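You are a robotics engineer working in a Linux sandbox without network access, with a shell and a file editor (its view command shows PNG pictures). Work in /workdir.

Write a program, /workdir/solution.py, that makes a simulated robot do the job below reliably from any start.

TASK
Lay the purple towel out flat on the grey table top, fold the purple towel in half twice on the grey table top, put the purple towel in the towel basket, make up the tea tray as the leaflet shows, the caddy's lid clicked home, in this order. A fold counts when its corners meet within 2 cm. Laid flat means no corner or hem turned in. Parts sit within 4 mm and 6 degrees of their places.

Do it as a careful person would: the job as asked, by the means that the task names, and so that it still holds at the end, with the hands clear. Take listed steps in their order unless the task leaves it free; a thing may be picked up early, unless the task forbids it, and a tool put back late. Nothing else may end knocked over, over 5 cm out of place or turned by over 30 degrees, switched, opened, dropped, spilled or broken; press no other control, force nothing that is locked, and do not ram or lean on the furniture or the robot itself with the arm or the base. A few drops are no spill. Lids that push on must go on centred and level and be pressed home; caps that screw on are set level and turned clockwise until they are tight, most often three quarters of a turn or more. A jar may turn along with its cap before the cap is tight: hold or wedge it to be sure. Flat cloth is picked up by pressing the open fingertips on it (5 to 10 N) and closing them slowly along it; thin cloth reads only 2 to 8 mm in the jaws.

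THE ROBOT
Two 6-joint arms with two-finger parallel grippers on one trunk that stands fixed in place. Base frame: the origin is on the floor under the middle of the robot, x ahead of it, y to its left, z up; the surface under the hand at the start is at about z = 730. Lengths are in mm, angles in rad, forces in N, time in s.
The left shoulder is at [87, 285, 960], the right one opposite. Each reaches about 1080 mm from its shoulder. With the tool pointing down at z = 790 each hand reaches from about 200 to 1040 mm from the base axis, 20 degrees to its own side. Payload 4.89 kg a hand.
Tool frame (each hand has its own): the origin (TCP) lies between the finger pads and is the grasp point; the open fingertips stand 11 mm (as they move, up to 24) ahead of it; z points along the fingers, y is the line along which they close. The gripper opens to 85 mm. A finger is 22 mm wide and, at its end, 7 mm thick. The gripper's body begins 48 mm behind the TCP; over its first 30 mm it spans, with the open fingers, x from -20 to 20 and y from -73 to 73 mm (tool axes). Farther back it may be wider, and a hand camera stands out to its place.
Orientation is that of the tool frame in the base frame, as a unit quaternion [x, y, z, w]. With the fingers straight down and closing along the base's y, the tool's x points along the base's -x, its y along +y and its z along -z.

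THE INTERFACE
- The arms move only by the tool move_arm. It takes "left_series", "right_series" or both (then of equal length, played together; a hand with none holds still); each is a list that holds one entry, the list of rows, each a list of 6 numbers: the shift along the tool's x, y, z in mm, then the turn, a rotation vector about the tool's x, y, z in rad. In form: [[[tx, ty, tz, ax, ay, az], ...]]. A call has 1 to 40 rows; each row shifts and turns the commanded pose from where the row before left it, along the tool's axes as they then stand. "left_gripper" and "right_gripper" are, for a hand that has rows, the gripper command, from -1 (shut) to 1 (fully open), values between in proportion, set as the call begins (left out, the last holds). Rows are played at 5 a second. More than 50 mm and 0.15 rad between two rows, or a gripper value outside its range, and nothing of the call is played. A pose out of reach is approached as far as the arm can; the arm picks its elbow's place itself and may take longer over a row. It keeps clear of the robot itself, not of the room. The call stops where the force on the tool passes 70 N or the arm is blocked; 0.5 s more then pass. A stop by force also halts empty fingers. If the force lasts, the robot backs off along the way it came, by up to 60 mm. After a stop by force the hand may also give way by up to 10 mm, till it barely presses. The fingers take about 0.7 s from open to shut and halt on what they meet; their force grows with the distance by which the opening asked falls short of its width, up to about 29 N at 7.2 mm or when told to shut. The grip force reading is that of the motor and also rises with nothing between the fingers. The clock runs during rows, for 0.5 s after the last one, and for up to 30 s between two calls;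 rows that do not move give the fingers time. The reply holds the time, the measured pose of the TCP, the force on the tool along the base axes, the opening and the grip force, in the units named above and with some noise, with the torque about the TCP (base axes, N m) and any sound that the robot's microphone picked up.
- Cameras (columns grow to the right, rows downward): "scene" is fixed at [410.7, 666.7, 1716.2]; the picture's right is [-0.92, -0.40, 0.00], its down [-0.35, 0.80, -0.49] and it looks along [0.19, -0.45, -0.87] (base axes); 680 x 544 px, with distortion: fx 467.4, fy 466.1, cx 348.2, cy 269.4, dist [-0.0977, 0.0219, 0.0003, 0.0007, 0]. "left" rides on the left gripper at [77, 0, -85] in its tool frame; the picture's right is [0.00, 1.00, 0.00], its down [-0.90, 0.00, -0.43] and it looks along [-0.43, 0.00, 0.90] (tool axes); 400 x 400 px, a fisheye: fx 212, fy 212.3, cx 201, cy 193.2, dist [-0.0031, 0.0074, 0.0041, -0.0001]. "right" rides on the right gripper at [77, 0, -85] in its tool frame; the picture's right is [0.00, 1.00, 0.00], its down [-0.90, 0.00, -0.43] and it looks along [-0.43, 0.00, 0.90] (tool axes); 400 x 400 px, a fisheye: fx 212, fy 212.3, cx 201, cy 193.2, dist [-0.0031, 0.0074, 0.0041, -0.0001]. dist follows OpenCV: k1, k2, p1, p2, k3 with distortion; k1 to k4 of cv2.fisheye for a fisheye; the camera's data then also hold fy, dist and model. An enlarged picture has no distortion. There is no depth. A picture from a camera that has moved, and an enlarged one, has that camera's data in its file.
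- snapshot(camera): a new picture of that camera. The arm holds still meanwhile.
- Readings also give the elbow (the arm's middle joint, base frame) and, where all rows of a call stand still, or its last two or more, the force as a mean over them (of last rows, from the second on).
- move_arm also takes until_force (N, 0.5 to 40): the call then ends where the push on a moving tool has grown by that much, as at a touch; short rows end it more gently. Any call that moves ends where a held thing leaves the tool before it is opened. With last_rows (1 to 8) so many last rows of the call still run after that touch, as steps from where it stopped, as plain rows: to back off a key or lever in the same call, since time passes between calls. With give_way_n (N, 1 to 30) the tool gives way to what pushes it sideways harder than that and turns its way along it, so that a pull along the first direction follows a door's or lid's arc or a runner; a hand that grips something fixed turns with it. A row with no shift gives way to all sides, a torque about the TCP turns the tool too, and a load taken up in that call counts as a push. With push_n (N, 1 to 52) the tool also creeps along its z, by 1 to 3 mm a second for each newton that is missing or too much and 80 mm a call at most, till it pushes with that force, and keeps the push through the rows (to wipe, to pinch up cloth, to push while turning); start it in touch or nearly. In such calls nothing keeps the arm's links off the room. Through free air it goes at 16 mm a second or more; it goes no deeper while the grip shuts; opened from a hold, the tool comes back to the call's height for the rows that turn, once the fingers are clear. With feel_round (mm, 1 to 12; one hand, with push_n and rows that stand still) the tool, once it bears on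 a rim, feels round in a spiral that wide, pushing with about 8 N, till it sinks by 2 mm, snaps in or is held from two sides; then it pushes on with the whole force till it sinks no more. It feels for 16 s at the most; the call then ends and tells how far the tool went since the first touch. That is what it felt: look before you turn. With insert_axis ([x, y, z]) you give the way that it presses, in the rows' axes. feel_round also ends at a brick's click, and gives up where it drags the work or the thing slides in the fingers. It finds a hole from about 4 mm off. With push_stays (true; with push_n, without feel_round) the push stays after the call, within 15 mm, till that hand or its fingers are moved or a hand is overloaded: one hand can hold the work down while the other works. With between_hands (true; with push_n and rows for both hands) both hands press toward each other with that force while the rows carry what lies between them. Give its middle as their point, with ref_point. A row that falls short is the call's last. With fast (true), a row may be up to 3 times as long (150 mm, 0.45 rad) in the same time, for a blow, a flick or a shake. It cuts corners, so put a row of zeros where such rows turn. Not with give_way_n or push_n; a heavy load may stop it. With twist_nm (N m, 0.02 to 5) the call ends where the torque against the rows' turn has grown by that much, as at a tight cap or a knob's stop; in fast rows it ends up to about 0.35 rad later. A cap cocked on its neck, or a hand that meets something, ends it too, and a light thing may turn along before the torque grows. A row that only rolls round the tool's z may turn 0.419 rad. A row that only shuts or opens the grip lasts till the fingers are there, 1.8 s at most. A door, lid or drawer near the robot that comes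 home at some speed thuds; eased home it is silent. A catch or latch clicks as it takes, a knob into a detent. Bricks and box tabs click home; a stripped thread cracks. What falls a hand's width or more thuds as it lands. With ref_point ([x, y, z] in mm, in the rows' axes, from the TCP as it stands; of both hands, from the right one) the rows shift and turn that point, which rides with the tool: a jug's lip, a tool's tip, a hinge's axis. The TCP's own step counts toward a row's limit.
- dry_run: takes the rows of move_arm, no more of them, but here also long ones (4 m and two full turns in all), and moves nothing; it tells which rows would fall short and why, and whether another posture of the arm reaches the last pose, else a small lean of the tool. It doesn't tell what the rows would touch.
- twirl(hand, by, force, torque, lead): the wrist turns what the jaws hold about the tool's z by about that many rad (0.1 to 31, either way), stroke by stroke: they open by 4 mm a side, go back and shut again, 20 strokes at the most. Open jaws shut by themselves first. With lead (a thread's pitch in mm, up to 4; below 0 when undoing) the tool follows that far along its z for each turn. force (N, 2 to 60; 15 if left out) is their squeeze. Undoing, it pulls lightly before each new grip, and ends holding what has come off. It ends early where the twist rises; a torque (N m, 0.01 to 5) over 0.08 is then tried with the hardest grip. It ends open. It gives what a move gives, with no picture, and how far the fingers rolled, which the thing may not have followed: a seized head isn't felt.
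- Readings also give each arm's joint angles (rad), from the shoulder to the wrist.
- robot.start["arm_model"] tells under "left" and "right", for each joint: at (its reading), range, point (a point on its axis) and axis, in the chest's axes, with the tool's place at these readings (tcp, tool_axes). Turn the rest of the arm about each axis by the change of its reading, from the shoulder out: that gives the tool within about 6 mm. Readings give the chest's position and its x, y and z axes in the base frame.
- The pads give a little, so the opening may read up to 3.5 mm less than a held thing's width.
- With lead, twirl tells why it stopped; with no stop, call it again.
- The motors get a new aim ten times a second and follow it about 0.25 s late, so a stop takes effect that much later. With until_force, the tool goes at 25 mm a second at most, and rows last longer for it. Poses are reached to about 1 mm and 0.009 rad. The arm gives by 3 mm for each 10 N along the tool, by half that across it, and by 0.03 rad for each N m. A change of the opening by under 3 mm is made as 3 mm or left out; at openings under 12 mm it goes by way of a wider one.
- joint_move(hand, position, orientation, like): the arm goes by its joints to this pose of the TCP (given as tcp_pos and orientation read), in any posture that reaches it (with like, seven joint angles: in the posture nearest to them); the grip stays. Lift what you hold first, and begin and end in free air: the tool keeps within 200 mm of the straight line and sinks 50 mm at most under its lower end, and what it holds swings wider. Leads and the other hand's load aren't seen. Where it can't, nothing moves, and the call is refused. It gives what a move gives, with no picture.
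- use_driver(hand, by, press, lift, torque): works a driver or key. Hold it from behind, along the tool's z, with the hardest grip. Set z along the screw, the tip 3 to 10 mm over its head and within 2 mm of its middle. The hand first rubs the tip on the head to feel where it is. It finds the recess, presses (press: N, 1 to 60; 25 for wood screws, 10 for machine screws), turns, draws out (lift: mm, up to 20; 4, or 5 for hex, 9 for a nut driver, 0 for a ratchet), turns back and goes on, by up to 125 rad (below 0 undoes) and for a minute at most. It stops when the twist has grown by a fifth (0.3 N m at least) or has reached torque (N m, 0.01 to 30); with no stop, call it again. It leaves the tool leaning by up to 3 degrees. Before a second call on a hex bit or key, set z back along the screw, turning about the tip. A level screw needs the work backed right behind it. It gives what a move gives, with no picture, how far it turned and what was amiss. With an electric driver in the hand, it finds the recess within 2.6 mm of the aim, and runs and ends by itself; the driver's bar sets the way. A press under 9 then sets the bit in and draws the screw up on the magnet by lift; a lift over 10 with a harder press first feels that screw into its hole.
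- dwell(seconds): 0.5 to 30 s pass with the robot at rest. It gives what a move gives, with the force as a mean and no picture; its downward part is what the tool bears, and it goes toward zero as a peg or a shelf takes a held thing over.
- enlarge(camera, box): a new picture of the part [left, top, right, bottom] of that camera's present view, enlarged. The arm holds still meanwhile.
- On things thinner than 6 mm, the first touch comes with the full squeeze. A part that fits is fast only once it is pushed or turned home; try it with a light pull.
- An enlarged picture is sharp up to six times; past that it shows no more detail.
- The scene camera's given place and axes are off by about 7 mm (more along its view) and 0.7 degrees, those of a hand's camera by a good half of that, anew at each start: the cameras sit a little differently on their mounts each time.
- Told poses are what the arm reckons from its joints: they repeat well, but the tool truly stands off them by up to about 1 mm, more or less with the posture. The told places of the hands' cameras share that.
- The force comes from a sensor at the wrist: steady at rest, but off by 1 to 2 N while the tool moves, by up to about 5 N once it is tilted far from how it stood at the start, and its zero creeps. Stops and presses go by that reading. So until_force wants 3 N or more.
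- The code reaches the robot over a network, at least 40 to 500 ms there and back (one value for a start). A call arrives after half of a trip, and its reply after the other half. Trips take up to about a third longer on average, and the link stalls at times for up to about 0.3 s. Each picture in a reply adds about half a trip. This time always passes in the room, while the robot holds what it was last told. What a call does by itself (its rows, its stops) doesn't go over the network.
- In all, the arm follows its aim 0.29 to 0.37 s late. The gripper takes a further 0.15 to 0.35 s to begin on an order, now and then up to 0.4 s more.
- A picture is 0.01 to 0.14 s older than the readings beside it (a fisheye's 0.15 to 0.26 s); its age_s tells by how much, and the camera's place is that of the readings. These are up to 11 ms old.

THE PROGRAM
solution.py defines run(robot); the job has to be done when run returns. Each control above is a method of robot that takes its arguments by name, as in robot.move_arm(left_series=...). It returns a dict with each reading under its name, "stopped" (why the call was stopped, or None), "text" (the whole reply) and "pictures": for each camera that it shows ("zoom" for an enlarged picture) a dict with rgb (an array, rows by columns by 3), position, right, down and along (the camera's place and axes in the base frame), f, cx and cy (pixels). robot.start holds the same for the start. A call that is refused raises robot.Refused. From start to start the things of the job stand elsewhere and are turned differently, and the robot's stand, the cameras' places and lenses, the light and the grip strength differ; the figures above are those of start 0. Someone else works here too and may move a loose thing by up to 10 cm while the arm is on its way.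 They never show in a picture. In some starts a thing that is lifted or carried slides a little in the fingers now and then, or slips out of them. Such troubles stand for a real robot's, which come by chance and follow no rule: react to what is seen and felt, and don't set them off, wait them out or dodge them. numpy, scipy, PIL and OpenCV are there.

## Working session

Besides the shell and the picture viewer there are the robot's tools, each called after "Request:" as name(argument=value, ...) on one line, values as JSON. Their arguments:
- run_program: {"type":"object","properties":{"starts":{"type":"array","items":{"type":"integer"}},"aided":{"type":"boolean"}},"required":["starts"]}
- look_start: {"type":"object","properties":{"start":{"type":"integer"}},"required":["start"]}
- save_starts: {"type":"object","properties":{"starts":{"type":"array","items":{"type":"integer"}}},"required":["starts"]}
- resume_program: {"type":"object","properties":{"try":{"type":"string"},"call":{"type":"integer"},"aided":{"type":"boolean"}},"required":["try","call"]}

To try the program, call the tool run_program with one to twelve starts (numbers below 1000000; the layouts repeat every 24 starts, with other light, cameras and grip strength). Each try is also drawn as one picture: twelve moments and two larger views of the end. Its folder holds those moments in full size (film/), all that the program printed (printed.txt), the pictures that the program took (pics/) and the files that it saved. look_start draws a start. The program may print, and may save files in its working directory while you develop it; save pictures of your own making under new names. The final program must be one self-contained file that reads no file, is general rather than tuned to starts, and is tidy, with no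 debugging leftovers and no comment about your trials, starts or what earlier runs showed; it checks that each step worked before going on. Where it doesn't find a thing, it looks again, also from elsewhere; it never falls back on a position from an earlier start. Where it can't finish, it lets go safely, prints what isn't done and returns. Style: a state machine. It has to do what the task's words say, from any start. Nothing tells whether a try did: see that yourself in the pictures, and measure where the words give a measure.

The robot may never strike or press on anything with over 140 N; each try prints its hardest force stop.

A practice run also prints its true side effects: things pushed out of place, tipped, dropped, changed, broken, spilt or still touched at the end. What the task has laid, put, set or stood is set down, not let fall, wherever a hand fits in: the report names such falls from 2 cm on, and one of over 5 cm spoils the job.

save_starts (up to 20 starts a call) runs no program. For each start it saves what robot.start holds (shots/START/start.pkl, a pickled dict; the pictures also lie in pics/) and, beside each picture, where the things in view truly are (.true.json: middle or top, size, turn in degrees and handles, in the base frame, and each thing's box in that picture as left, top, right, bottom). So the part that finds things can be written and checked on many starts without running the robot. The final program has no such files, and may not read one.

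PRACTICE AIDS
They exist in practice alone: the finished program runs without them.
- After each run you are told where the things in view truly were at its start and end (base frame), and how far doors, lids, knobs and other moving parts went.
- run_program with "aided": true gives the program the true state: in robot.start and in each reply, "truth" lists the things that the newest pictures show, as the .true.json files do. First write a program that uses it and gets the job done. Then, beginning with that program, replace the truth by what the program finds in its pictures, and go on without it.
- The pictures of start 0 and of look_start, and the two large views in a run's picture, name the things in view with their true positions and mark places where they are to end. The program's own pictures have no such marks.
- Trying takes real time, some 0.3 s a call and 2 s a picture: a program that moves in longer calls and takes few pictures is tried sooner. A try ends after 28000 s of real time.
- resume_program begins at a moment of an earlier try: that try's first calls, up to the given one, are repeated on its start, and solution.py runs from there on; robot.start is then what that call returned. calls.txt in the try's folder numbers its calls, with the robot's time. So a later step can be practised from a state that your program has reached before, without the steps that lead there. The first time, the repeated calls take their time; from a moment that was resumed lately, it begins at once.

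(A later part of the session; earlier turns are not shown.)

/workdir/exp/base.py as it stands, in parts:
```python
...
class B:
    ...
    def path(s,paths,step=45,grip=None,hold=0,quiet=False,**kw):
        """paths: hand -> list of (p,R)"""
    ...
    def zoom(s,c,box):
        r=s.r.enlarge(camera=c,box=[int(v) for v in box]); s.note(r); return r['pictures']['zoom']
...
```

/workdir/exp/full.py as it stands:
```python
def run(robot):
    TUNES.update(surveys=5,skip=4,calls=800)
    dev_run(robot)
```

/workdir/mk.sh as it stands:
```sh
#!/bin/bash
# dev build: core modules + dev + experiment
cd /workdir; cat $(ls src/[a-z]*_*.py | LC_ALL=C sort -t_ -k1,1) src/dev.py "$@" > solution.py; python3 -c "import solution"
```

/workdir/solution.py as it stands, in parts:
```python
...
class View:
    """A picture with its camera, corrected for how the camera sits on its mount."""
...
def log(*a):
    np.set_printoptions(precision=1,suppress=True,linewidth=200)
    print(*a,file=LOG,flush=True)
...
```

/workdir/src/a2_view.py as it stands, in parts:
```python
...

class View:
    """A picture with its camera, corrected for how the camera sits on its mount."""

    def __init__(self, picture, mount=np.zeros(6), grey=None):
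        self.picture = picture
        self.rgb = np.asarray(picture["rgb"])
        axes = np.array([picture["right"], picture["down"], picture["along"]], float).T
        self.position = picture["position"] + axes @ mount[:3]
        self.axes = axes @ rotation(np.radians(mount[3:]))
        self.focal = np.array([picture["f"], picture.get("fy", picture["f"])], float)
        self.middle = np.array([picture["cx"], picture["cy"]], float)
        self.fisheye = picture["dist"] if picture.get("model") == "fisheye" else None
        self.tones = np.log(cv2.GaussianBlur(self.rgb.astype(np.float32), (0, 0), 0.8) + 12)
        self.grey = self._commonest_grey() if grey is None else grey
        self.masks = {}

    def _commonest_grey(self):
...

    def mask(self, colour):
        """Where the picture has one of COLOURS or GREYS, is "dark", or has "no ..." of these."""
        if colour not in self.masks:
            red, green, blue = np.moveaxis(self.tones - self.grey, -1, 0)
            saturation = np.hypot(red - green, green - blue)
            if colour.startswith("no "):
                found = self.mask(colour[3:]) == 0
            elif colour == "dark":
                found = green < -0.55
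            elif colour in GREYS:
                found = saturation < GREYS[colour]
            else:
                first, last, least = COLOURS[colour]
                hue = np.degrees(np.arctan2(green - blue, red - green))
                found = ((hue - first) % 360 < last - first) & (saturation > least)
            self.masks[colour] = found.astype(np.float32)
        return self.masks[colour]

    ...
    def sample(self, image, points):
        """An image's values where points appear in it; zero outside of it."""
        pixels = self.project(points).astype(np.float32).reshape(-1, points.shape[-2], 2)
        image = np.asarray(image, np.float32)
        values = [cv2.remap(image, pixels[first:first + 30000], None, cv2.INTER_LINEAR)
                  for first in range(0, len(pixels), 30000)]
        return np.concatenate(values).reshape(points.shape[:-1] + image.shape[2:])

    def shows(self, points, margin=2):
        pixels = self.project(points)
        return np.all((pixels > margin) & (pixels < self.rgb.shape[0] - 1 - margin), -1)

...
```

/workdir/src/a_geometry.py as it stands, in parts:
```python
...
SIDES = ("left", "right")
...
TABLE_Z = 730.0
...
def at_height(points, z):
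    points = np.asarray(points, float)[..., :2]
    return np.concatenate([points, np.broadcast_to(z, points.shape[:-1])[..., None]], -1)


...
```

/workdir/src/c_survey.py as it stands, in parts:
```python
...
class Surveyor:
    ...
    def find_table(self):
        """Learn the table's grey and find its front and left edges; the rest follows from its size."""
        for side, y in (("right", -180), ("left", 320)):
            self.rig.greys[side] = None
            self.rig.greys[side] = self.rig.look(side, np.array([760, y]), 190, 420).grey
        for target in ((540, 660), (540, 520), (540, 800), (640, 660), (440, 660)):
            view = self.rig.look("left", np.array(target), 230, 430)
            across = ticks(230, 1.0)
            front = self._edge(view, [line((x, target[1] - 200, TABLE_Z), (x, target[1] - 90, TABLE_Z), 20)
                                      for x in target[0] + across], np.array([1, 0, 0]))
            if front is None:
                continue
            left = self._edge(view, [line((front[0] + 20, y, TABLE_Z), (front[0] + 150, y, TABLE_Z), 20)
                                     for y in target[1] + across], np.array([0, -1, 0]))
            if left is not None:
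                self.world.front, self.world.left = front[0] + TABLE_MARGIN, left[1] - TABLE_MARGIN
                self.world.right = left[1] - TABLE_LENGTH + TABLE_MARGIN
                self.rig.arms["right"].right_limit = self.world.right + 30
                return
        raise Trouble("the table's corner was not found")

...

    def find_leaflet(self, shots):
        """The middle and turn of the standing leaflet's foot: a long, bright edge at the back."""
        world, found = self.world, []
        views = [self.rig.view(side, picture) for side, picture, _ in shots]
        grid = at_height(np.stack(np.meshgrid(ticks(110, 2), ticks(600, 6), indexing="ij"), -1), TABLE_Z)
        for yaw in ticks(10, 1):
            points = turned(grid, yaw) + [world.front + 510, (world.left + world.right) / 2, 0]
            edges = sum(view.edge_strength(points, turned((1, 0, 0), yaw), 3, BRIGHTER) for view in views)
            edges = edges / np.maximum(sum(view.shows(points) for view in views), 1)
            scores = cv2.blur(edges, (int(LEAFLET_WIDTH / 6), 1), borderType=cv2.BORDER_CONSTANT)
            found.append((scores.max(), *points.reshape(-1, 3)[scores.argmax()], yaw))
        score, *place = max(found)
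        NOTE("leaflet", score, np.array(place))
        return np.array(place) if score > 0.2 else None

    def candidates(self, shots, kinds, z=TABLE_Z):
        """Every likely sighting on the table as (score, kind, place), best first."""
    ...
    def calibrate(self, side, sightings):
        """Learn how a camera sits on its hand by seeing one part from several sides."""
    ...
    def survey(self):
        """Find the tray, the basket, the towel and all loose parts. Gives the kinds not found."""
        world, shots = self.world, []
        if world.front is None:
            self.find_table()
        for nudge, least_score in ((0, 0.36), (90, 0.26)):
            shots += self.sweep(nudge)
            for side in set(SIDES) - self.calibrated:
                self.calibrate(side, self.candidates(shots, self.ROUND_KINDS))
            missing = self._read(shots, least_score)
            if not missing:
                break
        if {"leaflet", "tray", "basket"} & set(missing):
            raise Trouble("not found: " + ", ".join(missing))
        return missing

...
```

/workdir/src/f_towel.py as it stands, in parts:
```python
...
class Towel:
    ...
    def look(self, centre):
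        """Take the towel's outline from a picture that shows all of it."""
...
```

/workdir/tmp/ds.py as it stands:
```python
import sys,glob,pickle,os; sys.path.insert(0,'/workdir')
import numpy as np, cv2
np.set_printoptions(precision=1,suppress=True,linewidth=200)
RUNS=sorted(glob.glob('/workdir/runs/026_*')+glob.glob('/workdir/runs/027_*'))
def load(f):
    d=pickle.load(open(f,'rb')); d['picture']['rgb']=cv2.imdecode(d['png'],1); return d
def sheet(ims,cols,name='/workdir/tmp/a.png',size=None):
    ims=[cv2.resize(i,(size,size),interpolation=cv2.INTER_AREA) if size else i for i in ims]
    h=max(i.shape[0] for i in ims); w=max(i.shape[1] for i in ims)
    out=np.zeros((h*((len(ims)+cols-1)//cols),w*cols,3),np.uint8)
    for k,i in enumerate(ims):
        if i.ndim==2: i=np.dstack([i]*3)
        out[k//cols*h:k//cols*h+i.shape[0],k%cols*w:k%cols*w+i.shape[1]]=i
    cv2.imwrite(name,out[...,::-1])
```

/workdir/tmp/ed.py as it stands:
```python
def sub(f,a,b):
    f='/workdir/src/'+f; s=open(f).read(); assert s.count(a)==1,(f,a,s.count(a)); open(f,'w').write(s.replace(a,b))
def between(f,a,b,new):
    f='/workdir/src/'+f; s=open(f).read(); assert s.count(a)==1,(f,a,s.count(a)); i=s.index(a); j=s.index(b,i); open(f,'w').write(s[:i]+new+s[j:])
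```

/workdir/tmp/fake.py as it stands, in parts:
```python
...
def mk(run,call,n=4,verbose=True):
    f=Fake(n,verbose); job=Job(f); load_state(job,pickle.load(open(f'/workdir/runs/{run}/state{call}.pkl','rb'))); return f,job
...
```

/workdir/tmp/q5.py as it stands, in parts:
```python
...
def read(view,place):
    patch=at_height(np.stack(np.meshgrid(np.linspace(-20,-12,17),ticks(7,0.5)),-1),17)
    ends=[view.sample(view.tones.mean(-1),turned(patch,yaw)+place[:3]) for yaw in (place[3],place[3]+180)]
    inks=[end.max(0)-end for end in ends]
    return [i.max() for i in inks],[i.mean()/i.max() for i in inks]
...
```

View /workdir/tmp/a.png

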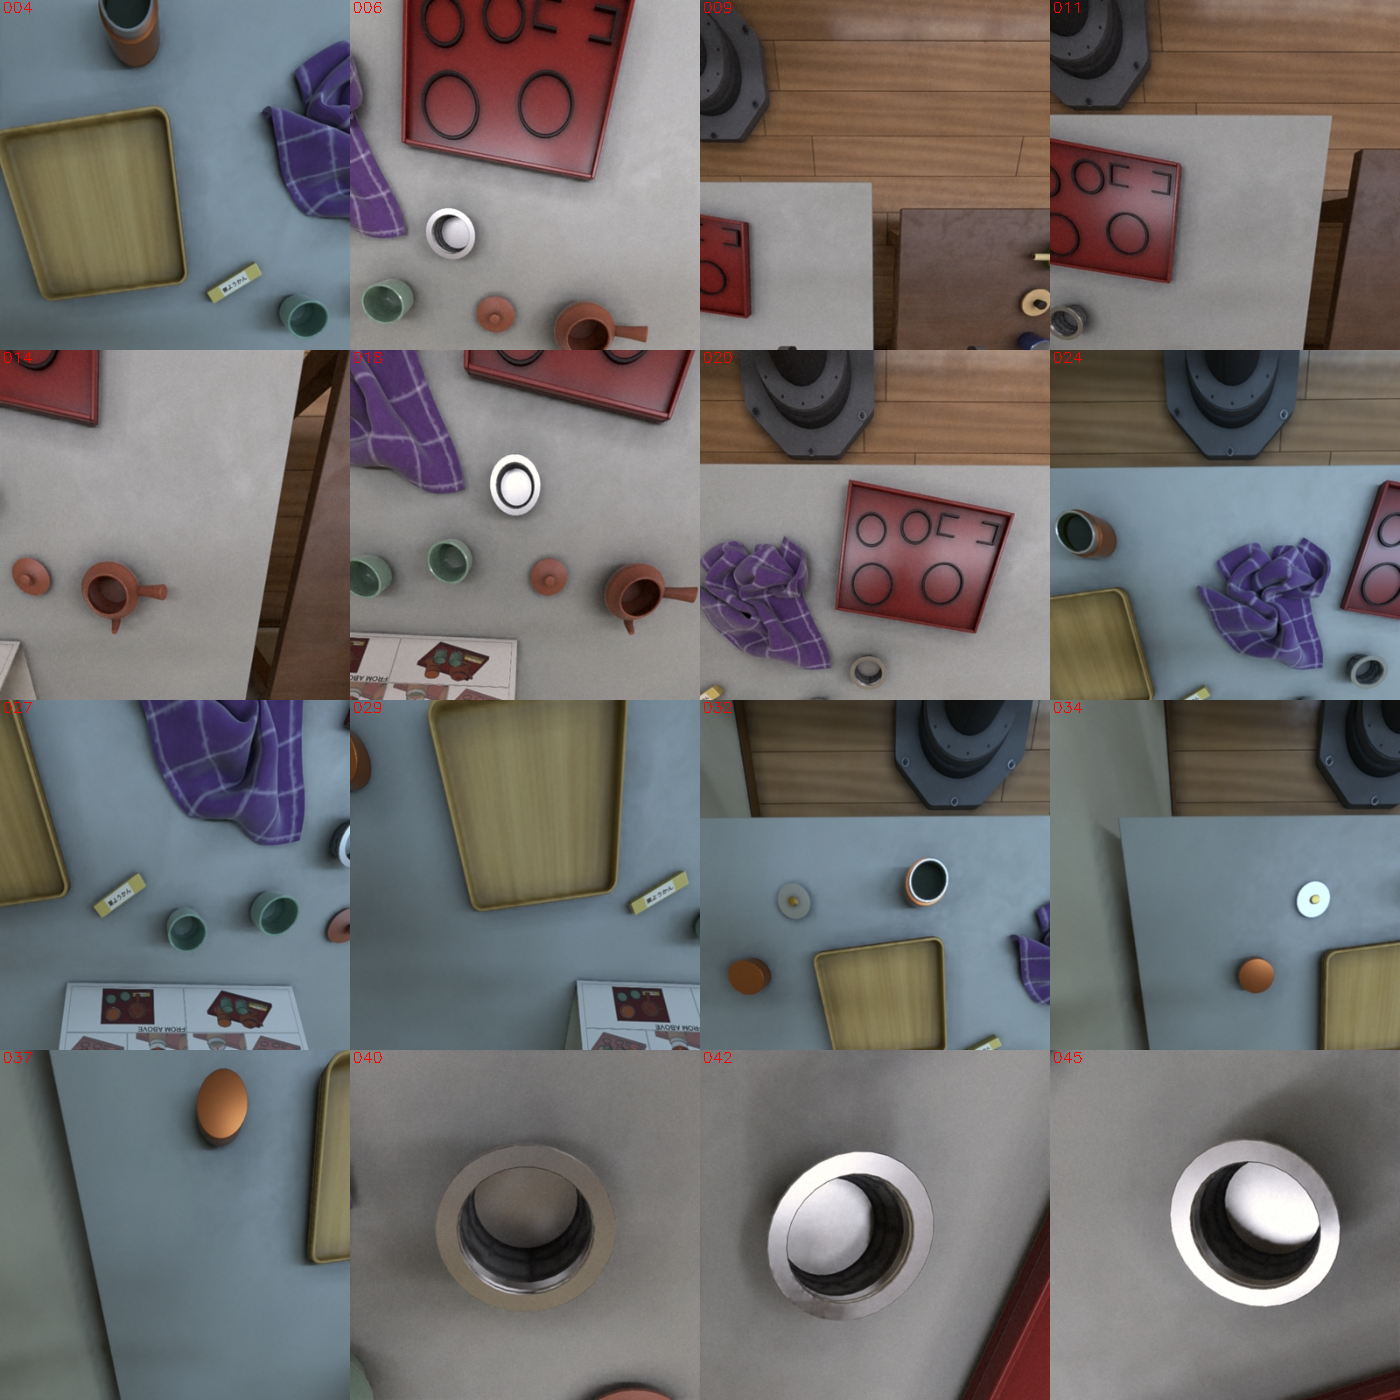

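```bash
cd /workdir/tmp; cat > gr.py <<'E'
from ds import *
from solution import *
import json
def mode(rgb):
    tones=np.log(cv2.GaussianBlur(rgb.astype(np.float32),(0,0),0.8)+12).reshape(-1,3)
    tones=tones[tones[:,1]>np.median(tones[:,1])-0.3]; tints=-np.diff(tones,axis=1)
    c,e,_=np.histogram2d(*tints.T,bins=100,range=[(-.5,.5)]*2); c=cv2.GaussianBlur(c,(0,0),2)
    i=np.unravel_index(c.argmax(),c.shape); t=e[list(i)]+0.005; top=c.max()
    g=np.stack(np.meshgrid(e[:-1],e[:-1],indexing='ij'),-1); c[np.linalg.norm(g-t,axis=-1)<0.12]=0
    return t,c.max()/top
seen=set(); T=[]
for r in sorted(glob.glob('/workdir/runs/0[2-6]*')):
    n=r.split('start')[-1]; fs=sorted(glob.glob(r+'/pics/*zoom.png'))[:2]
    if n in seen or len(fs)<2 or not fs[0].endswith('004_zoom.png'): continue
    seen.add(n)
    for f in fs:
        rgb=cv2.imread(f)[...,::-1]; v=View(dict(rgb=rgb,right=[1,0,0],down=[0,1,0],along=[0,0,1],position=np.zeros(3),f=1,cx=0,cy=0))
        t,ratio=mode(rgb); old=-np.diff(v.grey); T.append(t)
        if np.abs(old-t).max()>0.025 or ratio>0.25: print(f[14:],(old*100).round(),(t*100).round(),'%.2f'%ratio)
T=np.array(T); print(len(T),(T.mean(0)*100),(T.std(0)*100),T.min(0)*100,T.max(0)*100)
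E
python3 gr.py; grep -v "^   #" ../runs/067_start212/log.txt | tail -32 | cut -c1-200
```

```text
027_start25/pics/004_zoom.png [ 4. 10.] [4. 9.] 0.88
027_start25/pics/006_zoom.png [ 4. 10.] [ 5. 10.] 0.32
027_start26/pics/004_zoom.png [0. 7.] [0. 8.] 0.38
027_start27/pics/004_zoom.png [2. 7.] [2. 8.] 0.69
027_start28/pics/004_zoom.png [-0.  4.] [-1.  4.] 0.92
027_start29/pics/004_zoom.png [2. 5.] [2. 6.] 0.33
027_start30/pics/004_zoom.png [-0.  4.] [-1.  4.] 0.38
027_start31/pics/004_zoom.png [ 7. 11.] [30. 36.] 0.99
027_start31/pics/006_zoom.png [ 7. 11.] [ 8. 12.] 0.31
027_start32/pics/004_zoom.png [ 9. 10.] [8. 9.] 0.88
027_start33/pics/004_zoom.png [-0.  4.] [-1.  4.] 0.41
027_start34/pics/004_zoom.png [1. 3.] [0. 3.] 0.80
027_start35/pics/004_zoom.png [ 3. 11.] [ 4. 10.] 0.44
027_start36/pics/004_zoom.png [-2.  4.] [-2.  4.] 0.55
048_start86/pics/004_zoom.png [1. 3.] [0. 4.] 0.27
067_start205/pics/004_zoom.png [ 7. 32.] [-14.  -8.] 0.24
82 [1.1 5.3] [4.7 5.3] [-14.5  -8.5] [29.5 35.5]
  * seat sweet [803.8 419.7 730.  -74.2] left [797.8 440.8 762.5 105.8   0.    0. ] [544.9 487.3 738.  -96.9]
  * way [25, 25, 25, 25, 25, 25, 25, 25, 25, 25, 25, 25, 39, 59, 82, 95, 95, 82, 99]
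  * socket tray corner [-0.8 -4.1]
  * seated sweet 7.3
  * pecked [-0.7 -0.2  6.8] [ 0.4 -0.8  4.8]
  * pecked [ 1.1 -1.2  6.9] [ 0.6 -0.   6.2]
  * pecked [ 1.9 -0.8  6.9] [ 0.  -1.2  5.8]
  * pecked [-1.  -1.6  6.8] [ 0.7 -0.4  5.1]
  * pecked [-0.9  2.   7.2] [ 0.2 -0.7  6. ]
  * pecked [1.  1.7 7.1] [-0.5 -0.5  5.7]
  * pecked [-2.2  0.3  6.7] [ 0.4 -0.7  4.3]
  * set down sweet 0.1
=== assemble call 499 real 1054
  * seat sweet [802.6 419.4 730.  -74.7] left [796.8 440.7 762.5 105.3   0.    0. ] [544.9 487.3 738.  -96.9]
  * way [25, 25, 25, 25, 25, 25, 25, 25, 25, 25, 25, 25, 39, 59, 82, 95, 95, 82, 99]
  * socket tray corner [-0.3  0.2]
  * seated sweet 0.3
PART sweet true off [-2.  -0.9] z 738.0 yaw 0.0 tilt 0.0 tray err [ 0.7 -0.6]
  * check sweet [-0.7  0.3] 0.37
=== assemble call 518 real 1079
=== inspect call 518 real 1079
PART teapot lid true off [-1.3 -1. ] z 793.0 yaw -10.0 tilt 0.0 tray err [ 0.7 -0.6]
  * check teapot lid [0.3 0.1] 0.0
PART outer lid true off [0.4 0.6] z 788.0 yaw -30.0 tilt 0.0 tray err [ 0.7 -0.6]
  * check outer lid [1.5 1.3] 0.0
PART cup true off [-0.5 -0.2] z 738.0 yaw -111.0 tilt 0.0 tray err [ 0.7 -0.6]
  * check cup [0.4 1.1] 0.0
PART cup true off [-0.5  0.1] z 738.0 yaw -123.0 tilt 0.0 tray err [ 0.7 -0.6]
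  * check cup [0.  0.9] 0.0
PART sweet true off [-2.  -0.9] z 738.0 yaw 0.0 tilt 0.0 tray err [ 0.7 -0.6]
  * check sweet [-0.5  0.4] 0.3
real 1086.384527683258
```

```bash
cd /workdir; cat src/e_parts.py
```

```text
# --------------------------------------------------------------------- parts

class Mover:
    """Takes parts from one place to another."""

    # Parts are carried low, but with room to slide down in the fingers.
    HEADROOM = 25.0

    def __init__(self, rig, world):
        self.rig, self.world = rig, world
        self.holding = None
        self.held_width = 0.0

    def locate(self, move, askew):
        """Take a part's exact place from a picture made on the way to it, unless it lies too askew for that."""
        rig, part, side = self.rig, move.part, move.side
        hover = backed_off(move.grasp.at(part.place), LIFT)
        rig.make_way(side, hover)
        rig.travel({side: hover}, grip=move.grasp.opening, wait=3)
        view = rig.picture(side, part.place[:3] + UP * 25, 110 if part.kind == "teapot" else 70)
        sightings = spot(view, part.kind, part.place, 16)
        found = sightings[0][0] if sightings else confirm(view, part.kind, part.place)
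        if found is None:
            KEEP_FAIL(view, part.kind, part.place)
            if askew:
                return
            raise Trouble(f"the {part.kind} is not where it was")
        if part.kind not in UNROUND:
            found[3] = part.place[3]
        turn, part.place = abs(wrap(found[3] - part.place[3])), found
        if turn > 12:
            self.world.misses.pop()
            raise Replan(f"the {part.kind} is turned otherwise than was thought")

    def pick(self, move):
        rig, part, side = self.rig, move.part, move.side
        build, askew = BUILDS[part.kind], bool(self.world.missed_yaws(part.kind, part.place))
        self.world.misses.append((part.kind, part.place, move.grasp.at(part.place)[3]))
        for _ in range(2):
            self.locate(move, askew)
            pose = move.grasp.at(part.place)
            rig.go(side, backed_off(pose, 55), wait=2)
            still = confirm(rig.picture(side, part.place[:3] + UP * 25, 70), part.kind, part.place, 6)
            if askew or still is not None and distance(still, part.place) < 3:
                break
            NOTE("SECOND LOOK", part.kind, None if still is None else still[:2] - part.place[:2])
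        if rig.go(side, pose, until_force=6) and np.linalg.norm(rig.pose(side)[:3] - pose[:3]) > (20 if askew else 3):
            rig.go(side, backed_off(rig.pose(side), 50))
            raise Trouble(f"the fingers met something on the way to the {part.kind}")
        # The fingers centre the part between them; in the other directions it stays as they meet it.
        miss, closing = rig.pose(side)[:3] - pose[:3], tool_axes(pose)[:, 1]
        pose = shifted(pose, miss - closing * (miss @ closing))
        rig.grip([side], 0, wait=5)
        width = rig.width(side)
        if not (build.fills(width) or part.kind == "sweet" and 20 < width < 32 or askew and width > 3):
            raise Trouble(f"the {part.kind} is not properly between the fingers")
        self.world.misses.pop()
        move.grasp = replace(move.grasp, pose=carried(pose, part.place, np.zeros(4)))
        self.holding, self.held_width = move, width if askew else build.width
        rig.go(side, shifted(pose, UP * 20), speed=60)
        if part.kind == "sweet" and distance(part.place, self.world.seat(LEAFLET[-1])) < 15:
            rig.go(side, self.beside_handle(shifted(pose, UP * 20)), speed=60)
        self.check_hold()

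    def check_hold(self):
        move, width = self.holding, self.rig.width(self.holding.side)
        as_taken = BUILDS[move.part.kind].fills(width) or abs(width - self.held_width) < 2
        if not as_taken or self.rig.squeeze(move.side) < 8:
            raise Slip(f"the {move.part.kind} has slid in the fingers")

    def beside_handle(self, pose):
        """The teapot's handle overhangs the sweet's place; this pose is next to that and clear of it."""
        return shifted(pose, turned((0, -20, 0), self.world.tray[3]))

    def passing_height(self, move, pose, discs):
        """The least height of the tool at which hand and part clear what is under a pose."""
        place = carried(np.zeros(6), move.grasp.pose, pose)[:4]
        part = Part(move.part.kind, place).discs()
        part[:, 3] = place[2]
        hull = pose[:3] + gripper_points(BUILDS[move.part.kind].width) @ tool_axes(pose).T
        own = np.concatenate([part, np.insert(hull, 2, 0, axis=1)])
        apart = np.linalg.norm(own[:, None, :2] - discs[:, :2], axis=-1) - own[:, None, 2] - discs[:, 2]
        rises = (discs[:, 3] + self.HEADROOM - own[:, None, 3])[apart < 20]
        return pose[2] + rises.max(initial=TABLE_Z + self.HEADROOM - place[2])

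    def way(self, move, goal):
        """A way for the held part to a pose, round what is on the table or closely over it."""
        world, arm = self.world, self.rig.arms[move.side]
        start, goal = self.rig.pose(move.side), arm.unwound(goal)
        discs, length = world.discs(without=move.part), distance(start, goal)
        aside = np.array([*turned(unit(goal[:2] - start[:2]), 90), 0, 0, 0, 0])
        ways = []
        for bulge in ticks(min(length / 2, 240), 60):
            shares = np.linspace(0, 1, int((length + abs(bulge) + abs(goal[3] - start[3])) / 25) + 2)
            poses = start + np.outer(shares, goal - start) + np.outer(np.sin(np.pi * shares) * bulge, aside)
            heights = np.array([self.passing_height(move, pose, discs) for pose in poses])
            heights[-1] = max(heights[-1], goal[2])
            along = np.cumsum(np.linalg.norm(np.diff(poses[:, :2], axis=0, prepend=poses[:1, :2]), axis=1))
            poses[:, 2] = (heights - np.maximum(np.abs(along[:, None] - along) - 12, 0)).max(1)
            inside = poses[1:-1, :3]
            if abs(bulge) < 1 or (all(map(arm.reaches, poses[1:-1])) and (world.border_gap(inside) > 90).all()):
                ways.append((np.maximum(poses[:, 2] - move.grasp.pose[2] - TABLE_Z - 20, 0).sum(), list(poses)))
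        return min(ways, key=lambda way: way[0])[1]

    def above(self, move, place):
        """The pose in which the part hangs over a place."""
        pose = move.grasp.at(place)
        clear = self.passing_height(move, pose, self.world.discs(without=move.part))
        return with_height(pose, max(clear, pose[2] + 45, move.grasp.pose[2] + TABLE_Z + 60))

    def carry(self, move):
        """Bring the part to its target. True if it is held aside, so that the camera sees past it."""
        pose = self.above(move, move.target)
        peek = next((each for each in (peeking(pose, PEEK), peeking(pose, PEEK / 2))
                     if not pose[4] and self.rig.arms[move.side].reaches(each)), pose)
        way = self.way(move, peek)
        NOTE("way", [int(p[2] - move.grasp.pose[2] - TABLE_Z) for p in way])
        self.rig.make_way(move.side, *way)
        self.rig.go(move.side, *way, speed=150, wait=3)
        self.check_hold()
        return peek is not pose

    def touch_down(self, side, pose, start=22.0):
        """Lower a part from above a pose until it touches. Gives how far above the pose that was."""
        rig = self.rig
        rig.go(side, shifted(pose, UP * start), speed=120)
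        heights = [*np.arange(start - 4, 8, -4), *np.arange(7.5, -12, -1.5)]
        if not rig.go(side, *[shifted(pose, UP * height) for height in heights], until_force=4):
            raise Trouble("the part found nothing to stand on")
        return rig.pose(side)[2] - pose[2]

    def tip_in(self, side, pose, foot):
        """Put the far edge of the teapot's foot into its ring first, so that the ring guides it."""
        rig, far = self.rig, at_height(unit(foot[:2] - pose[:2]), 0.0)
        edge = foot + far * 28
        turn = rotation(np.cross(UP, far) * np.radians(7))
        tipped = pose_from(edge + turn @ (pose[:3] - edge), turn @ tool_axes(pose))
        early = self.touch_down(side, shifted(tipped, -far * 3), 24)
        lift = UP * (early + 0.8)
        rig.go(side, shifted(tipped, far + lift), shifted(pose, far + lift), speed=10)
        NOTE("tipped", early, rig.force(side))
        if not rig.go(side, shifted(pose, far * 0.3 + lift), shifted(pose, far * 0.3 - UP * 8), speed=7, until_force=4):
            raise Trouble("the part found nothing to stand on")
        return rig.pose(side)[2] - pose[2]

    def lower_into(self, move, step, place, start):
        """Lower the held part into its socket. On the rim, try aside, first where the rim pushes it."""
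        rig, side = self.rig, move.side
        pose, unloaded = move.grasp.at(place), rig.force(side)
        if step.kind == "teapot":
            early = self.tip_in(side, pose, place[:3])
        else:
            early = self.touch_down(side, pose, start)
        NOTE("seated", step.kind, early)
        if early < step.slack or early > step.rim + 2.5:
            return early < step.slack

        def sinks():
            rig.grip([side], 0, wait=6, push_n=5)
            NOTE("pecked", turned(rig.pose(side)[:3] - pose[:3], -pose[3]), turned(rig.force(side) - unloaded, -pose[3]))
            return rig.pose(side)[2] - pose[2] < step.slack

        if sinks():
            return True
        pushed = bearing(rig.force(side) - unloaded)
        for angle in pushed + np.array([0, 60, -60, 180, 120, -120]):
            over = with_height(pose, pose[2] + step.rim + 1.5)
            rig.go(side, with_height(rig.pose(side), over[2]), shifted(over, at_height(heading(angle) * 2.2, 0.0)), speed=30)
            if sinks():
                return True
        return False

    def release(self, move, place):
        rig, side = self.rig, move.side
        rig.grip([side], max(openings(move.part.kind)[1], rig.width(side) + 6), wait=4)
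        self.holding = None
        move.part.place = np.array(place)
        pose = rig.pose(side)
        clear = backed_off(pose, 30) if move.part.kind == "teapot" else shifted(pose, UP * 30)
        rig.go(side, clear, speed=80)
        rig.go(side, with_height(clear, rig.SAFE_Z))

    def park(self, move):
        """Set a part on a bare spot of the table."""
        self.pick(move)
        if self.carry(move):
            view = self.rig.picture(move.side, move.target[:3], 80)
            if view.share("plain", move.target[:3] + ring(0, 34, 0, 60)) < 0.6:
                raise Trouble("the spot for a part is no longer free")
        self.set_down(move, move.target)

    def set_down(self, move, place):
        pose, height = move.grasp.at(place), self.rig.pose(move.side)[2]
        self.rig.go(move.side, with_height(pose, height))
        NOTE("set down", move.part.kind, self.touch_down(move.side, pose, min(60, height - pose[2])))
        self.release(move, place)

    def stand_up(self, move):
        """Lift a part that lies on its side, turn it upright and set it down on the same spot."""
        part = move.part
        self.pick(move)
        lying, move.grasp = move.grasp, move.grasp.stood_up(part.kind)
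        part.kind = upright(part.kind)
        self.rig.go(move.side, *[shifted(grasp.at(part.place), UP * 32) for grasp in (lying, move.grasp)], wait=3)
        self.check_hold()
        self.set_down(move, part.place)

    def put_back(self):
        """Set a part that is still held back where it came from; it may hang lower than it did."""
        rig, move = self.rig, self.holding
        if move:
            rig.grip([move.side], 0, wait=4)
        if move and rig.width(move.side) > 1.5:
            if distance(rig.pose(move.side), move.grasp.at(move.part.place)) > 5:
                way = self.way(move, self.above(move, move.part.place))
                rig.go(move.side, *[shifted(pose, UP * 20) for pose in way], speed=120)
            self.set_down(move, move.part.place)
        self.holding = None

    def seat(self, move, step):
        """Set a part into its place on the tray."""
        rig, side = self.rig, move.side
        self.pick(move)
        self.carry(move)
        socket = np.array([*move.target[:2], TABLE_Z + step.socket_z, self.world.tray[3]])
        view = rig.picture(side, socket[:3] + UP * SHAPES[step.socket].outline[0, :, 2].mean(),
                           100 if step.kind == "sweet" else 65)
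        socket = confirm(view, step.socket, socket, 5)
        if socket is None:
            raise Trouble(f"the place for the {step.kind} is not where it was")
        NOTE("socket", step.socket, socket[:2] - move.target[:2])
        nearer = unit(move.target[:2] - socket[:2]) * min(step.play, distance(move.target, socket))
        place = np.array([*(socket[:2] + nearer), *move.target[2:]])
        pose, snaps = move.grasp.at(place), rig.snaps
        way_in = [with_height(pose, rig.pose(side)[2])]
        if step.kind == "sweet":
            beside = self.beside_handle(shifted(pose, UP * 17))
            way_in = [with_height(beside, rig.pose(side)[2]), beside, shifted(pose, UP * 17)]
        rig.go(side, way_in[0], wait=3)
        if way_in[1:] and rig.go(side, *way_in[1:], until_force=4):
            raise Trouble("the sweet met something on its way under the handle")
        if not self.lower_into(move, step, place, {"strainer": 42, "sweet": 17}.get(step.kind, 24)):
            rig.go(side, *way_in[::-1], speed=60)
            self.put_back()
            raise Replan(f"the {step.kind} does not go into its place")
        if step.kind == "outer lid":
            self.press_home(side, snaps)
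            NOTE("pressed", rig.pose(side)[2] - pose[2], rig.snaps - snaps)
        self.release(move, place)

    def press_home(self, side, snaps):
        """Press the held lid down until the microphone has heard more than so many snaps."""
        for options in ({"push_n": 25}, {"push_n": 32, "feel_round": 3}):
            self.rig.grip([side], 0, wait=6, **options)
            if self.rig.snaps > snaps:
                return
        raise Trouble("the caddy's lid did not click")

    def slide_tray(self, shift):
        """Pull the empty tray sideways by its wall."""
        rig, world = self.rig, self.world
        side = rig.nearer(world.tray)
        quarter = max(range(4), key=lambda each: heading(world.tray[3] + 90 * each)[1] * shift)
        outward = world.tray[3] + 90 * quarter
        wall = at_height(world.tray[:2] + heading(outward) * (TRAY_HALF[quarter % 2] - 2), TABLE_Z + 13.5)
        pose = tip_pose(wall, 4, wrap(outward - 90, 180))
        rig.make_way(side, pose)
        rig.travel({side: shifted(pose, UP * 40)}, grip=22)
        if rig.go(side, pose, until_force=6):
            raise Trouble("the fingers met something on the way to the tray's wall")
        rig.grip([side], 0, wait=5)
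        if not 1 < rig.width(side) < 9:
            raise Trouble("the tray's wall is not between the fingers")
        rig.go(side, shifted(pose, (0, shift, 1)), speed=50)
        rig.grip([side], 22)
        rig.go(side, shifted(rig.pose(side), UP * 40))
        world.set_tray(world.tray + [0, shift, 0, 0])
```

```bash
cd /workdir/tmp; cat > gr.py <<'E'
from ds import *
from solution import *
seen=set(); S=[]
for r in sorted(glob.glob('/workdir/runs/0[2-6]*')):
    n=r.split('start')[-1]; fs=sorted(glob.glob(r+'/pics/*zoom.png'))[:2]
    if n in seen or len(fs)<2 or not fs[0].endswith('004_zoom.png'): continue
    seen.add(n)
    for f in fs:
        rgb=cv2.imread(f)[...,::-1]; v=View(dict(rgb=rgb,right=[1,0,0],down=[0,1,0],along=[0,0,1],position=np.zeros(3),f=1,cx=0,cy=0))
        tones=v.tones.reshape(-1,3); tones=tones[tones[:,1]>np.median(tones[:,1])-0.3]; tints=-np.diff(tones,axis=1); t=np.median(tints,0); t0=t
        for w in (0.2,0.12,0.06,0.04):
            a=np.linalg.norm(tints-t,axis=1); t=np.median(tints[a<=max(w,a.min())],0)
        share=(np.linalg.norm(tints-t,axis=1)<0.09).mean(); old=-np.diff(v.grey); S.append(share)
        if np.abs(old-t).max()>0.02 or share<0.62: print(f[14:],(old*100).round(),(t0*100).round(),(t*100).round(),'%.2f'%share)
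print(len(S),np.percentile(S,[0,10,50]))
E
python3 gr.py; grep -E "socket tray|seated sweet|seat sweet" ../runs/067_start212/log.txt | cut -c1-160;  grep -B4 "socket tray" ../runs/067_start212/log.txt | cut -c1-160
```

```text
027_start25/pics/004_zoom.png [ 4. 10.] [24. 23.] [26. 35.] 0.45
027_start26/pics/004_zoom.png [0. 7.] [15. 11.] [0. 7.] 0.45
027_start27/pics/004_zoom.png [2. 7.] [22. 26.] [25. 32.] 0.49
027_start28/pics/004_zoom.png [-0.  4.] [21. 22.] [24. 29.] 0.51
027_start29/pics/004_zoom.png [2. 5.] [2. 6.] [2. 5.] 0.55
027_start30/pics/004_zoom.png [-0.  4.] [13.  6.] [-0.  4.] 0.49
027_start31/pics/004_zoom.png [ 7. 11.] [27. 33.] [30. 36.] 0.54
027_start32/pics/004_zoom.png [ 9. 10.] [30. 29.] [33. 34.] 0.52
027_start33/pics/004_zoom.png [-0.  4.] [12.  5.] [-0.  4.] 0.49
027_start34/pics/004_zoom.png [1. 3.] [21. 22.] [24. 27.] 0.51
027_start35/pics/004_zoom.png [ 3. 11.] [18. 15.] [ 3. 11.] 0.46
027_start36/pics/004_zoom.png [-2.  4.] [14. 11.] [13.  9.] 0.17
067_start205/pics/004_zoom.png [ 7. 32.] [-14.  -8.] [-14.  -8.] 0.74
82 [0.2 0.5 0.9]
  * seat sweet [804.  418.  730.  -74.1] left [798.  439.2 762.5 105.9   0.    0. ] [544.9 487.3 738.  -96.9]
  * socket tray corner [-1. -4.]
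  * seated sweet 6.8
  * seat sweet [803.8 419.3 730.  -74.1] left [797.7 440.4 762.5 105.9   0.    0. ] [544.9 487.3 738.  -96.9]
  * socket tray corner [-0.8 -3.8]
  * seated sweet 7.2
  * seat sweet [803.8 419.7 730.  -74.2] left [797.8 440.8 762.5 105.8   0.    0. ] [544.9 487.3 738.  -96.9]
  * socket tray corner [-0.8 -4.1]
  * seated sweet 7.3
  * seat sweet [802.6 419.4 730.  -74.7] left [796.8 440.7 762.5 105.3   0.    0. ] [544.9 487.3 738.  -96.9]
  * socket tray corner [-0.3  0.2]
  * seated sweet 0.3
   #397 925.0 l [798.7, 438.6, 784.9, 105.8, 0.1, -0.2] F[-0.3, 0.2, -0.4] w19.9 g40.4 j94   
  * way [25, 25, 25, 25, 25, 25, 25, 25, 25, 25, 25, 25, 38, 59, 82, 95, 95, 82, 99]
   #398 931.1 l [555.4, 562.5, 863.3, 83.1, 0.0, 0.0] F[-0.1, 0.2, -0.4] w19.9 g40.6 j52   
   #399 enlarge {'camera': 'left', 'box': [103, 1, 301, 199]}
  * socket tray corner [-1. -4.]
--
   #436 1007.2 l [797.5, 441.1, 782.2, 106.3, -0.1, -0.2] F[-0.4, -0.3, -0.4] w19.9 g40.6 j94   
  * way [25, 25, 25, 25, 25, 25, 25, 25, 25, 25, 25, 25, 39, 59, 82, 95, 95, 82, 99]
   #437 1013.4 l [553.7, 563.6, 860.8, 83.1, 0.2, 0.0] F[-0.3, 0.3, -0.4] w19.9 g40.8 j52   
   #438 enlarge {'camera': 'left', 'box': [100, 0, 300, 200]}
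  * socket tray corner [-0.8 -3.8]
--
   #471 1083.2 l [796.8, 439.8, 782.5, 105.2, 0.2, -0.1] F[0.0, 0.1, -0.8] w19.9 g40.9 j93   
  * way [25, 25, 25, 25, 25, 25, 25, 25, 25, 25, 25, 25, 39, 59, 82, 95, 95, 82, 99]
   #472 1089.1 l [554.3, 562.1, 861.5, 83.4, 0.3, 0.2] F[0.1, 0.1, -0.6] w19.9 g41.1 j52   
   #473 enlarge {'camera': 'left', 'box': [102, 1, 300, 199]}
  * socket tray corner [-0.8 -4.1]
--
   #506 1159.0 l [796.8, 439.5, 782.3, 104.5, -0.1, -0.1] F[-0.4, -0.1, -0.6] w19.9 g41.3 j92   
  * way [25, 25, 25, 25, 25, 25, 25, 25, 25, 25, 25, 25, 39, 59, 82, 95, 95, 82, 99]
   #507 1165.1 l [553.8, 563.8, 860.3, 83.1, -0.3, -0.0] F[-0.3, -0.2, -0.7] w19.9 g41.2 j52   
   #508 enlarge {'camera': 'left', 'box': [100, 0, 300, 200]}
  * socket tray corner [-0.3  0.2]
```

```bash
cd /workdir; python3 - <<'E'
import sys; sys.path.insert(0,'tmp')
from ed import *
between('a2_view.py','''        self.grey = self._commonest_grey()''','    def mask(self','''        self.grey = commonest_grey(self.tones.reshape(-1, 3)) if grey is None else grey
        self.masks = {}

''')
sub('a2_view.py','''class View:
''','''def commonest_grey(tones):
    """The tone of the bare table, which has to make up most of the tones."""
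    tones = tones[tones[:, 1] > np.median(tones[:, 1]) - 0.3]
    tints = -np.diff(tones, axis=1)
    tint = np.median(tints, 0)
    for window in (0.12, 0.06, 0.04):
        apart = np.linalg.norm(tints - tint, axis=1)
        near = apart <= max(window, apart.min())
        tint = np.median(tints[near], 0)
    return np.median(tones[near, 1]) + np.array([tint[0], 0, -tint[1]])


class View:
''')
between('c_survey.py','''        """Learn the table's grey''','''        for target in ((540, 660)''','''        """Find the table's front and left edges; the rest follows from its size."""
        self.rig.greys["left"] = View(self.rig.look("left", np.array([760, 320]), 190, 420).picture).grey
''')
sub('c_survey.py','''    def find_leaflet(self, shots):''','''    def learn_grey(self, side, shots):
        """Learn how the bare table looks to a camera."""
        world = self.world
        table = at_height(np.mgrid[world.front:world.front + 480:8, world.right:world.left:8].T, TABLE_Z)
        views = [View(picture) for hand, picture, _ in shots if hand == side]
        self.rig.greys[side] = commonest_grey(np.concatenate([view.sample(view.tones, table)[view.shows(table)]
                                                              for view in views]))

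    def find_leaflet(self, shots):''')
sub('c_survey.py','''                self.calibrate(side, self.candidates(shots, self.ROUND_KINDS))
''','''                self.learn_grey(side, shots)
            for side in set(SIDES) - self.calibrated:
                self.calibrate(side, self.candidates(shots, self.ROUND_KINDS))
''')
E
./mk.sh exp/full.py; cd tmp; cat > gr2.py <<'E'
from fake import *
import json,re
def pic(r,n):
    j=json.load(open(f'{r}/pics/{n:03d}_zoom.json')); j['rgb']=cv2.imread(f'{r}/pics/{n:03d}_zoom.png')[...,::-1]; return j
if __name__=='__main__':
  D=[]
  for r in sorted(glob.glob('/workdir/runs/06[0-7]_*')):
    st=sorted(int(re.findall(r'\d+',f)[-1]) for f in glob.glob(r+'/state*.pkl')); L=open(r+'/log.txt').read()
    if '=== survey call 0' not in L: continue
    E=[(int(a),b) for a,b in re.findall(r"#(\d+) enlarge \{'camera': '(\w+)'",L)]
    i=next(i for i in range(3,len(E)) if E[i][1]=='right'); k=max(j for j in range(i,i+7) if E[j][1]=='right' and all(e[1]=='right' for e in E[i:j+1]) and j-i<6)
    E=E[i-4:i+6] if (k-i)>=5 else E[i-6:i+4]
    f,job=mk(r.split('/')[-1],st[0],4,False) if st else mk('067_start206',58,4,False); old=dict(job.rig.greys)
    shots=[(s,pic(r,n),None) for n,s in E]
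    for s in SIDES: job.surveyor.learn_grey(s,shots)
    d=[np.array([*(-np.diff(job.rig.greys[s]-old[s])),(job.rig.greys[s]-old[s])[1]])*100 for s in SIDES]; D.append(np.ravel(d))
    if not st or np.abs(D[-1]).max()>8: print(r[14:],*d,-np.diff(job.rig.greys['right'])*100)
  print(np.median(D,0),np.std(D,0))
E
python3 gr2.py; python3 - <<'E'
from gr2 import *
r='/workdir/runs/067_start212'
sheet([pic(r,n)['rgb'] for n in (399,508)],2,size=700)
E
```

```text
Traceback (most recent call last):
  File "/workdir/tmp/gr2.py", line 14, in <module>
    shots=[(s,pic(r,n),None) for n,s in E]
              ~~~^^^^^
  File "/workdir/tmp/gr2.py", line 4, in pic
    j=json.load(open(f'{r}/pics/{n:03d}_zoom.json')); j['rgb']=cv2.imread(f'{r}/pics/{n:03d}_zoom.png')[...,::-1]; return j
                ~~~~^^^^^^^^^^^^^^^^^^^^^^^^^^^^^^^
FileNotFoundError: [Errno 2] No such file or directory: '/workdir/runs/060_start120/pics/008_zoom.json'
Traceback (most recent call last):
  File "<stdin>", line 3, in <module>
  File "/workdir/tmp/gr2.py", line 4, in pic
    j=json.load(open(f'{r}/pics/{n:03d}_zoom.json')); j['rgb']=cv2.imread(f'{r}/pics/{n:03d}_zoom.png')[...,::-1]; return j
                ~~~~^^^^^^^^^^^^^^^^^^^^^^^^^^^^^^^
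FileNotFoundError: [Errno 2] No such file or directory: '/workdir/runs/067_start212/pics/399_zoom.json'
```

View /workdir/tmp/a.png

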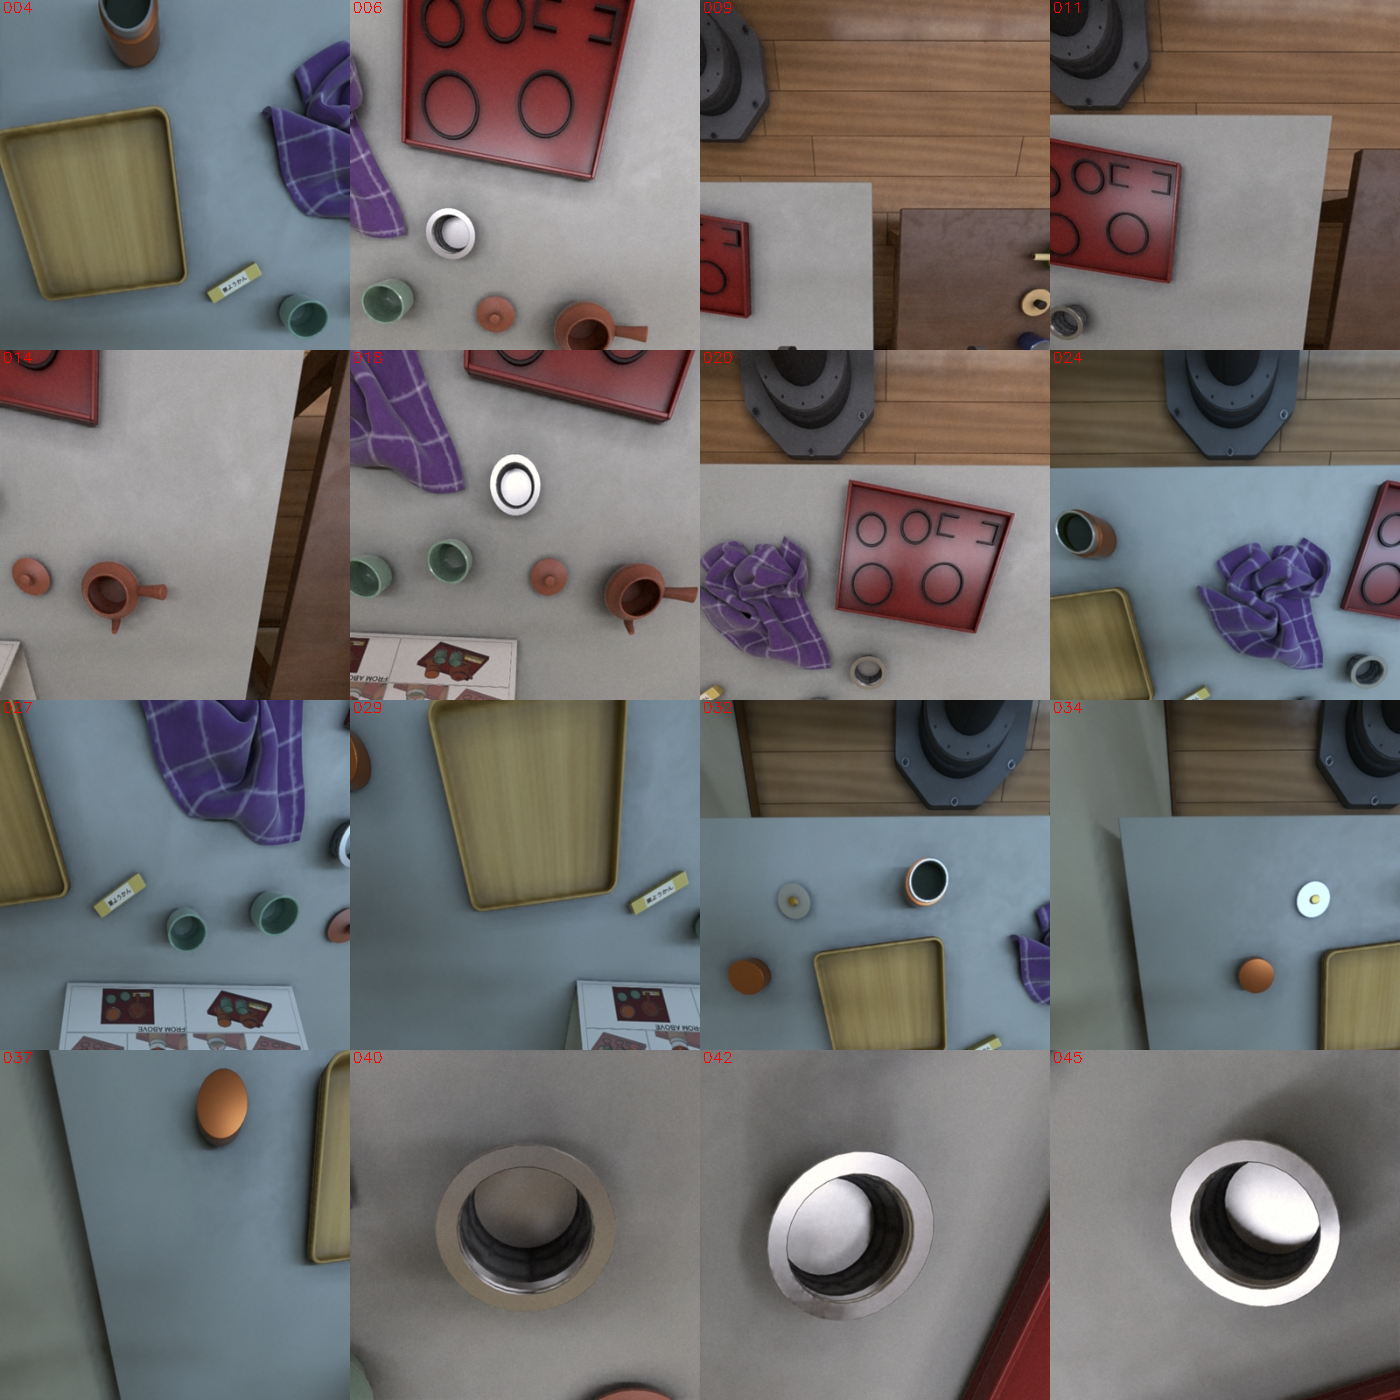

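```bash
cd /workdir/tmp; python3 - <<'E'
s=open('gr2.py').read()
s=s.replace("""def pic(r,n):
    j=json.load(open(f'{r}/pics/{n:03d}_zoom.json')); j['rgb']=cv2.imread(f'{r}/pics/{n:03d}_zoom.png')[...,::-1]; return j
""","""def pic(r,n):
    E=[int(a) for a in re.findall(r"#(\\d+) enlarge",open(r+'/log.txt').read())]
    f=sorted(glob.glob(r+'/pics/*zoom.png'),key=lambda f:int(f.split('/')[-1].split('_')[0]))[E.index(n)]
    j=json.load(open(f[:-3]+'json')); j=dict(j.get('camera',j)) if isinstance(j.get('camera'),dict) else j; j['rgb']=cv2.imread(f)[...,::-1]; return j
""")
open('gr2.py','w').write(s)
E
cat ../runs/067_start205/pics/004_zoom.json | head -c 600; echo; python3 gr2.py; python3 - <<'E'
from gr2 import *
r='/workdir/runs/067_start212'
sheet([pic(r,n)['rgb'] for n in (399,508)],2,size=700)
E
```

```text
{"position": [760.2, -180.7, 1148.6], "right": [-0.0009, 1.0, 0.0047], "down": [0.9355, -0.0008, 0.3534], "along": [0.3534, 0.0048, -0.9355], "f": 324.4, "cx": 202.3, "cy": 370.1, "age_s": 0.182}
060_start120 [ 0.1 -0.   8.9] [ 0.   0.3 -1.2] [-1.3  7.4]
060_start123 [ 0.2  1.1 -7.9] [ 0.3  1.  -8.4] [ 4.1 10.8]
060_start125 [-0.   0.1 15.4] [  0.2   0.4 -11.2] [-0.9  0.1]
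060_start127 [ 0.2  0.4 -9.9] [ 0.2  0.2 -5.1] [0.3 1.8]
060_start142 [ 0.1  0.2 -1.5] [  0.3   0.6 -10.5] [4.6 7.1]
060_start143 [-0.  -0.1  0.5] [  0.4   1.  -12. ] [5.1 8.6]
065_start175 [ 0.1  0.4 -8.5] [ 0.2  0.3 -0.5] [-3.9  2.5]
065_start177 [0.1 0.4 6.7] [  0.3   1.2 -13.8] [ 3.1 11.7]
065_start178 [ 0.3  1.7 -0.3] [  0.4   1.  -10.4] [4.  5.8]
066_start196 [ 0.2  0.6 -8.5] [ 0.3  0.5 -8.3] [-2.   2.1]
066_start201 [ 0.1  0.4 -9.6] [  0.3   0.6 -12.8] [2.6 4.7]
067_start205 [ 1.8 -0.7 -1.6] [-11.6  -8.7   7.9] [-13.8  -7.6]
067_start208 [0.2 0.3 4.3] [  0.4   0.7 -11.4] [2.3 6.7]
067_start209 [  0.1   0.4 -13.6] [  0.2   0.5 -10.3] [1.8 3.7]
067_start211 [0.1 0.3 1. ] [  0.4   1.  -11.3] [1.3 4.6]
067_start212 [0.2 0.7 2.8] [ 0.3  0.6 -8.4] [1.3 4.9]
067_start214 [0.1 0.2 8.7] [0.3 0.5 3.6] [-4.2 -0.3]
[ 0.1  0.4 -2.4  0.3  0.5 -3.9] [0.3 0.4 5.8 1.8 1.4 5.6]
```

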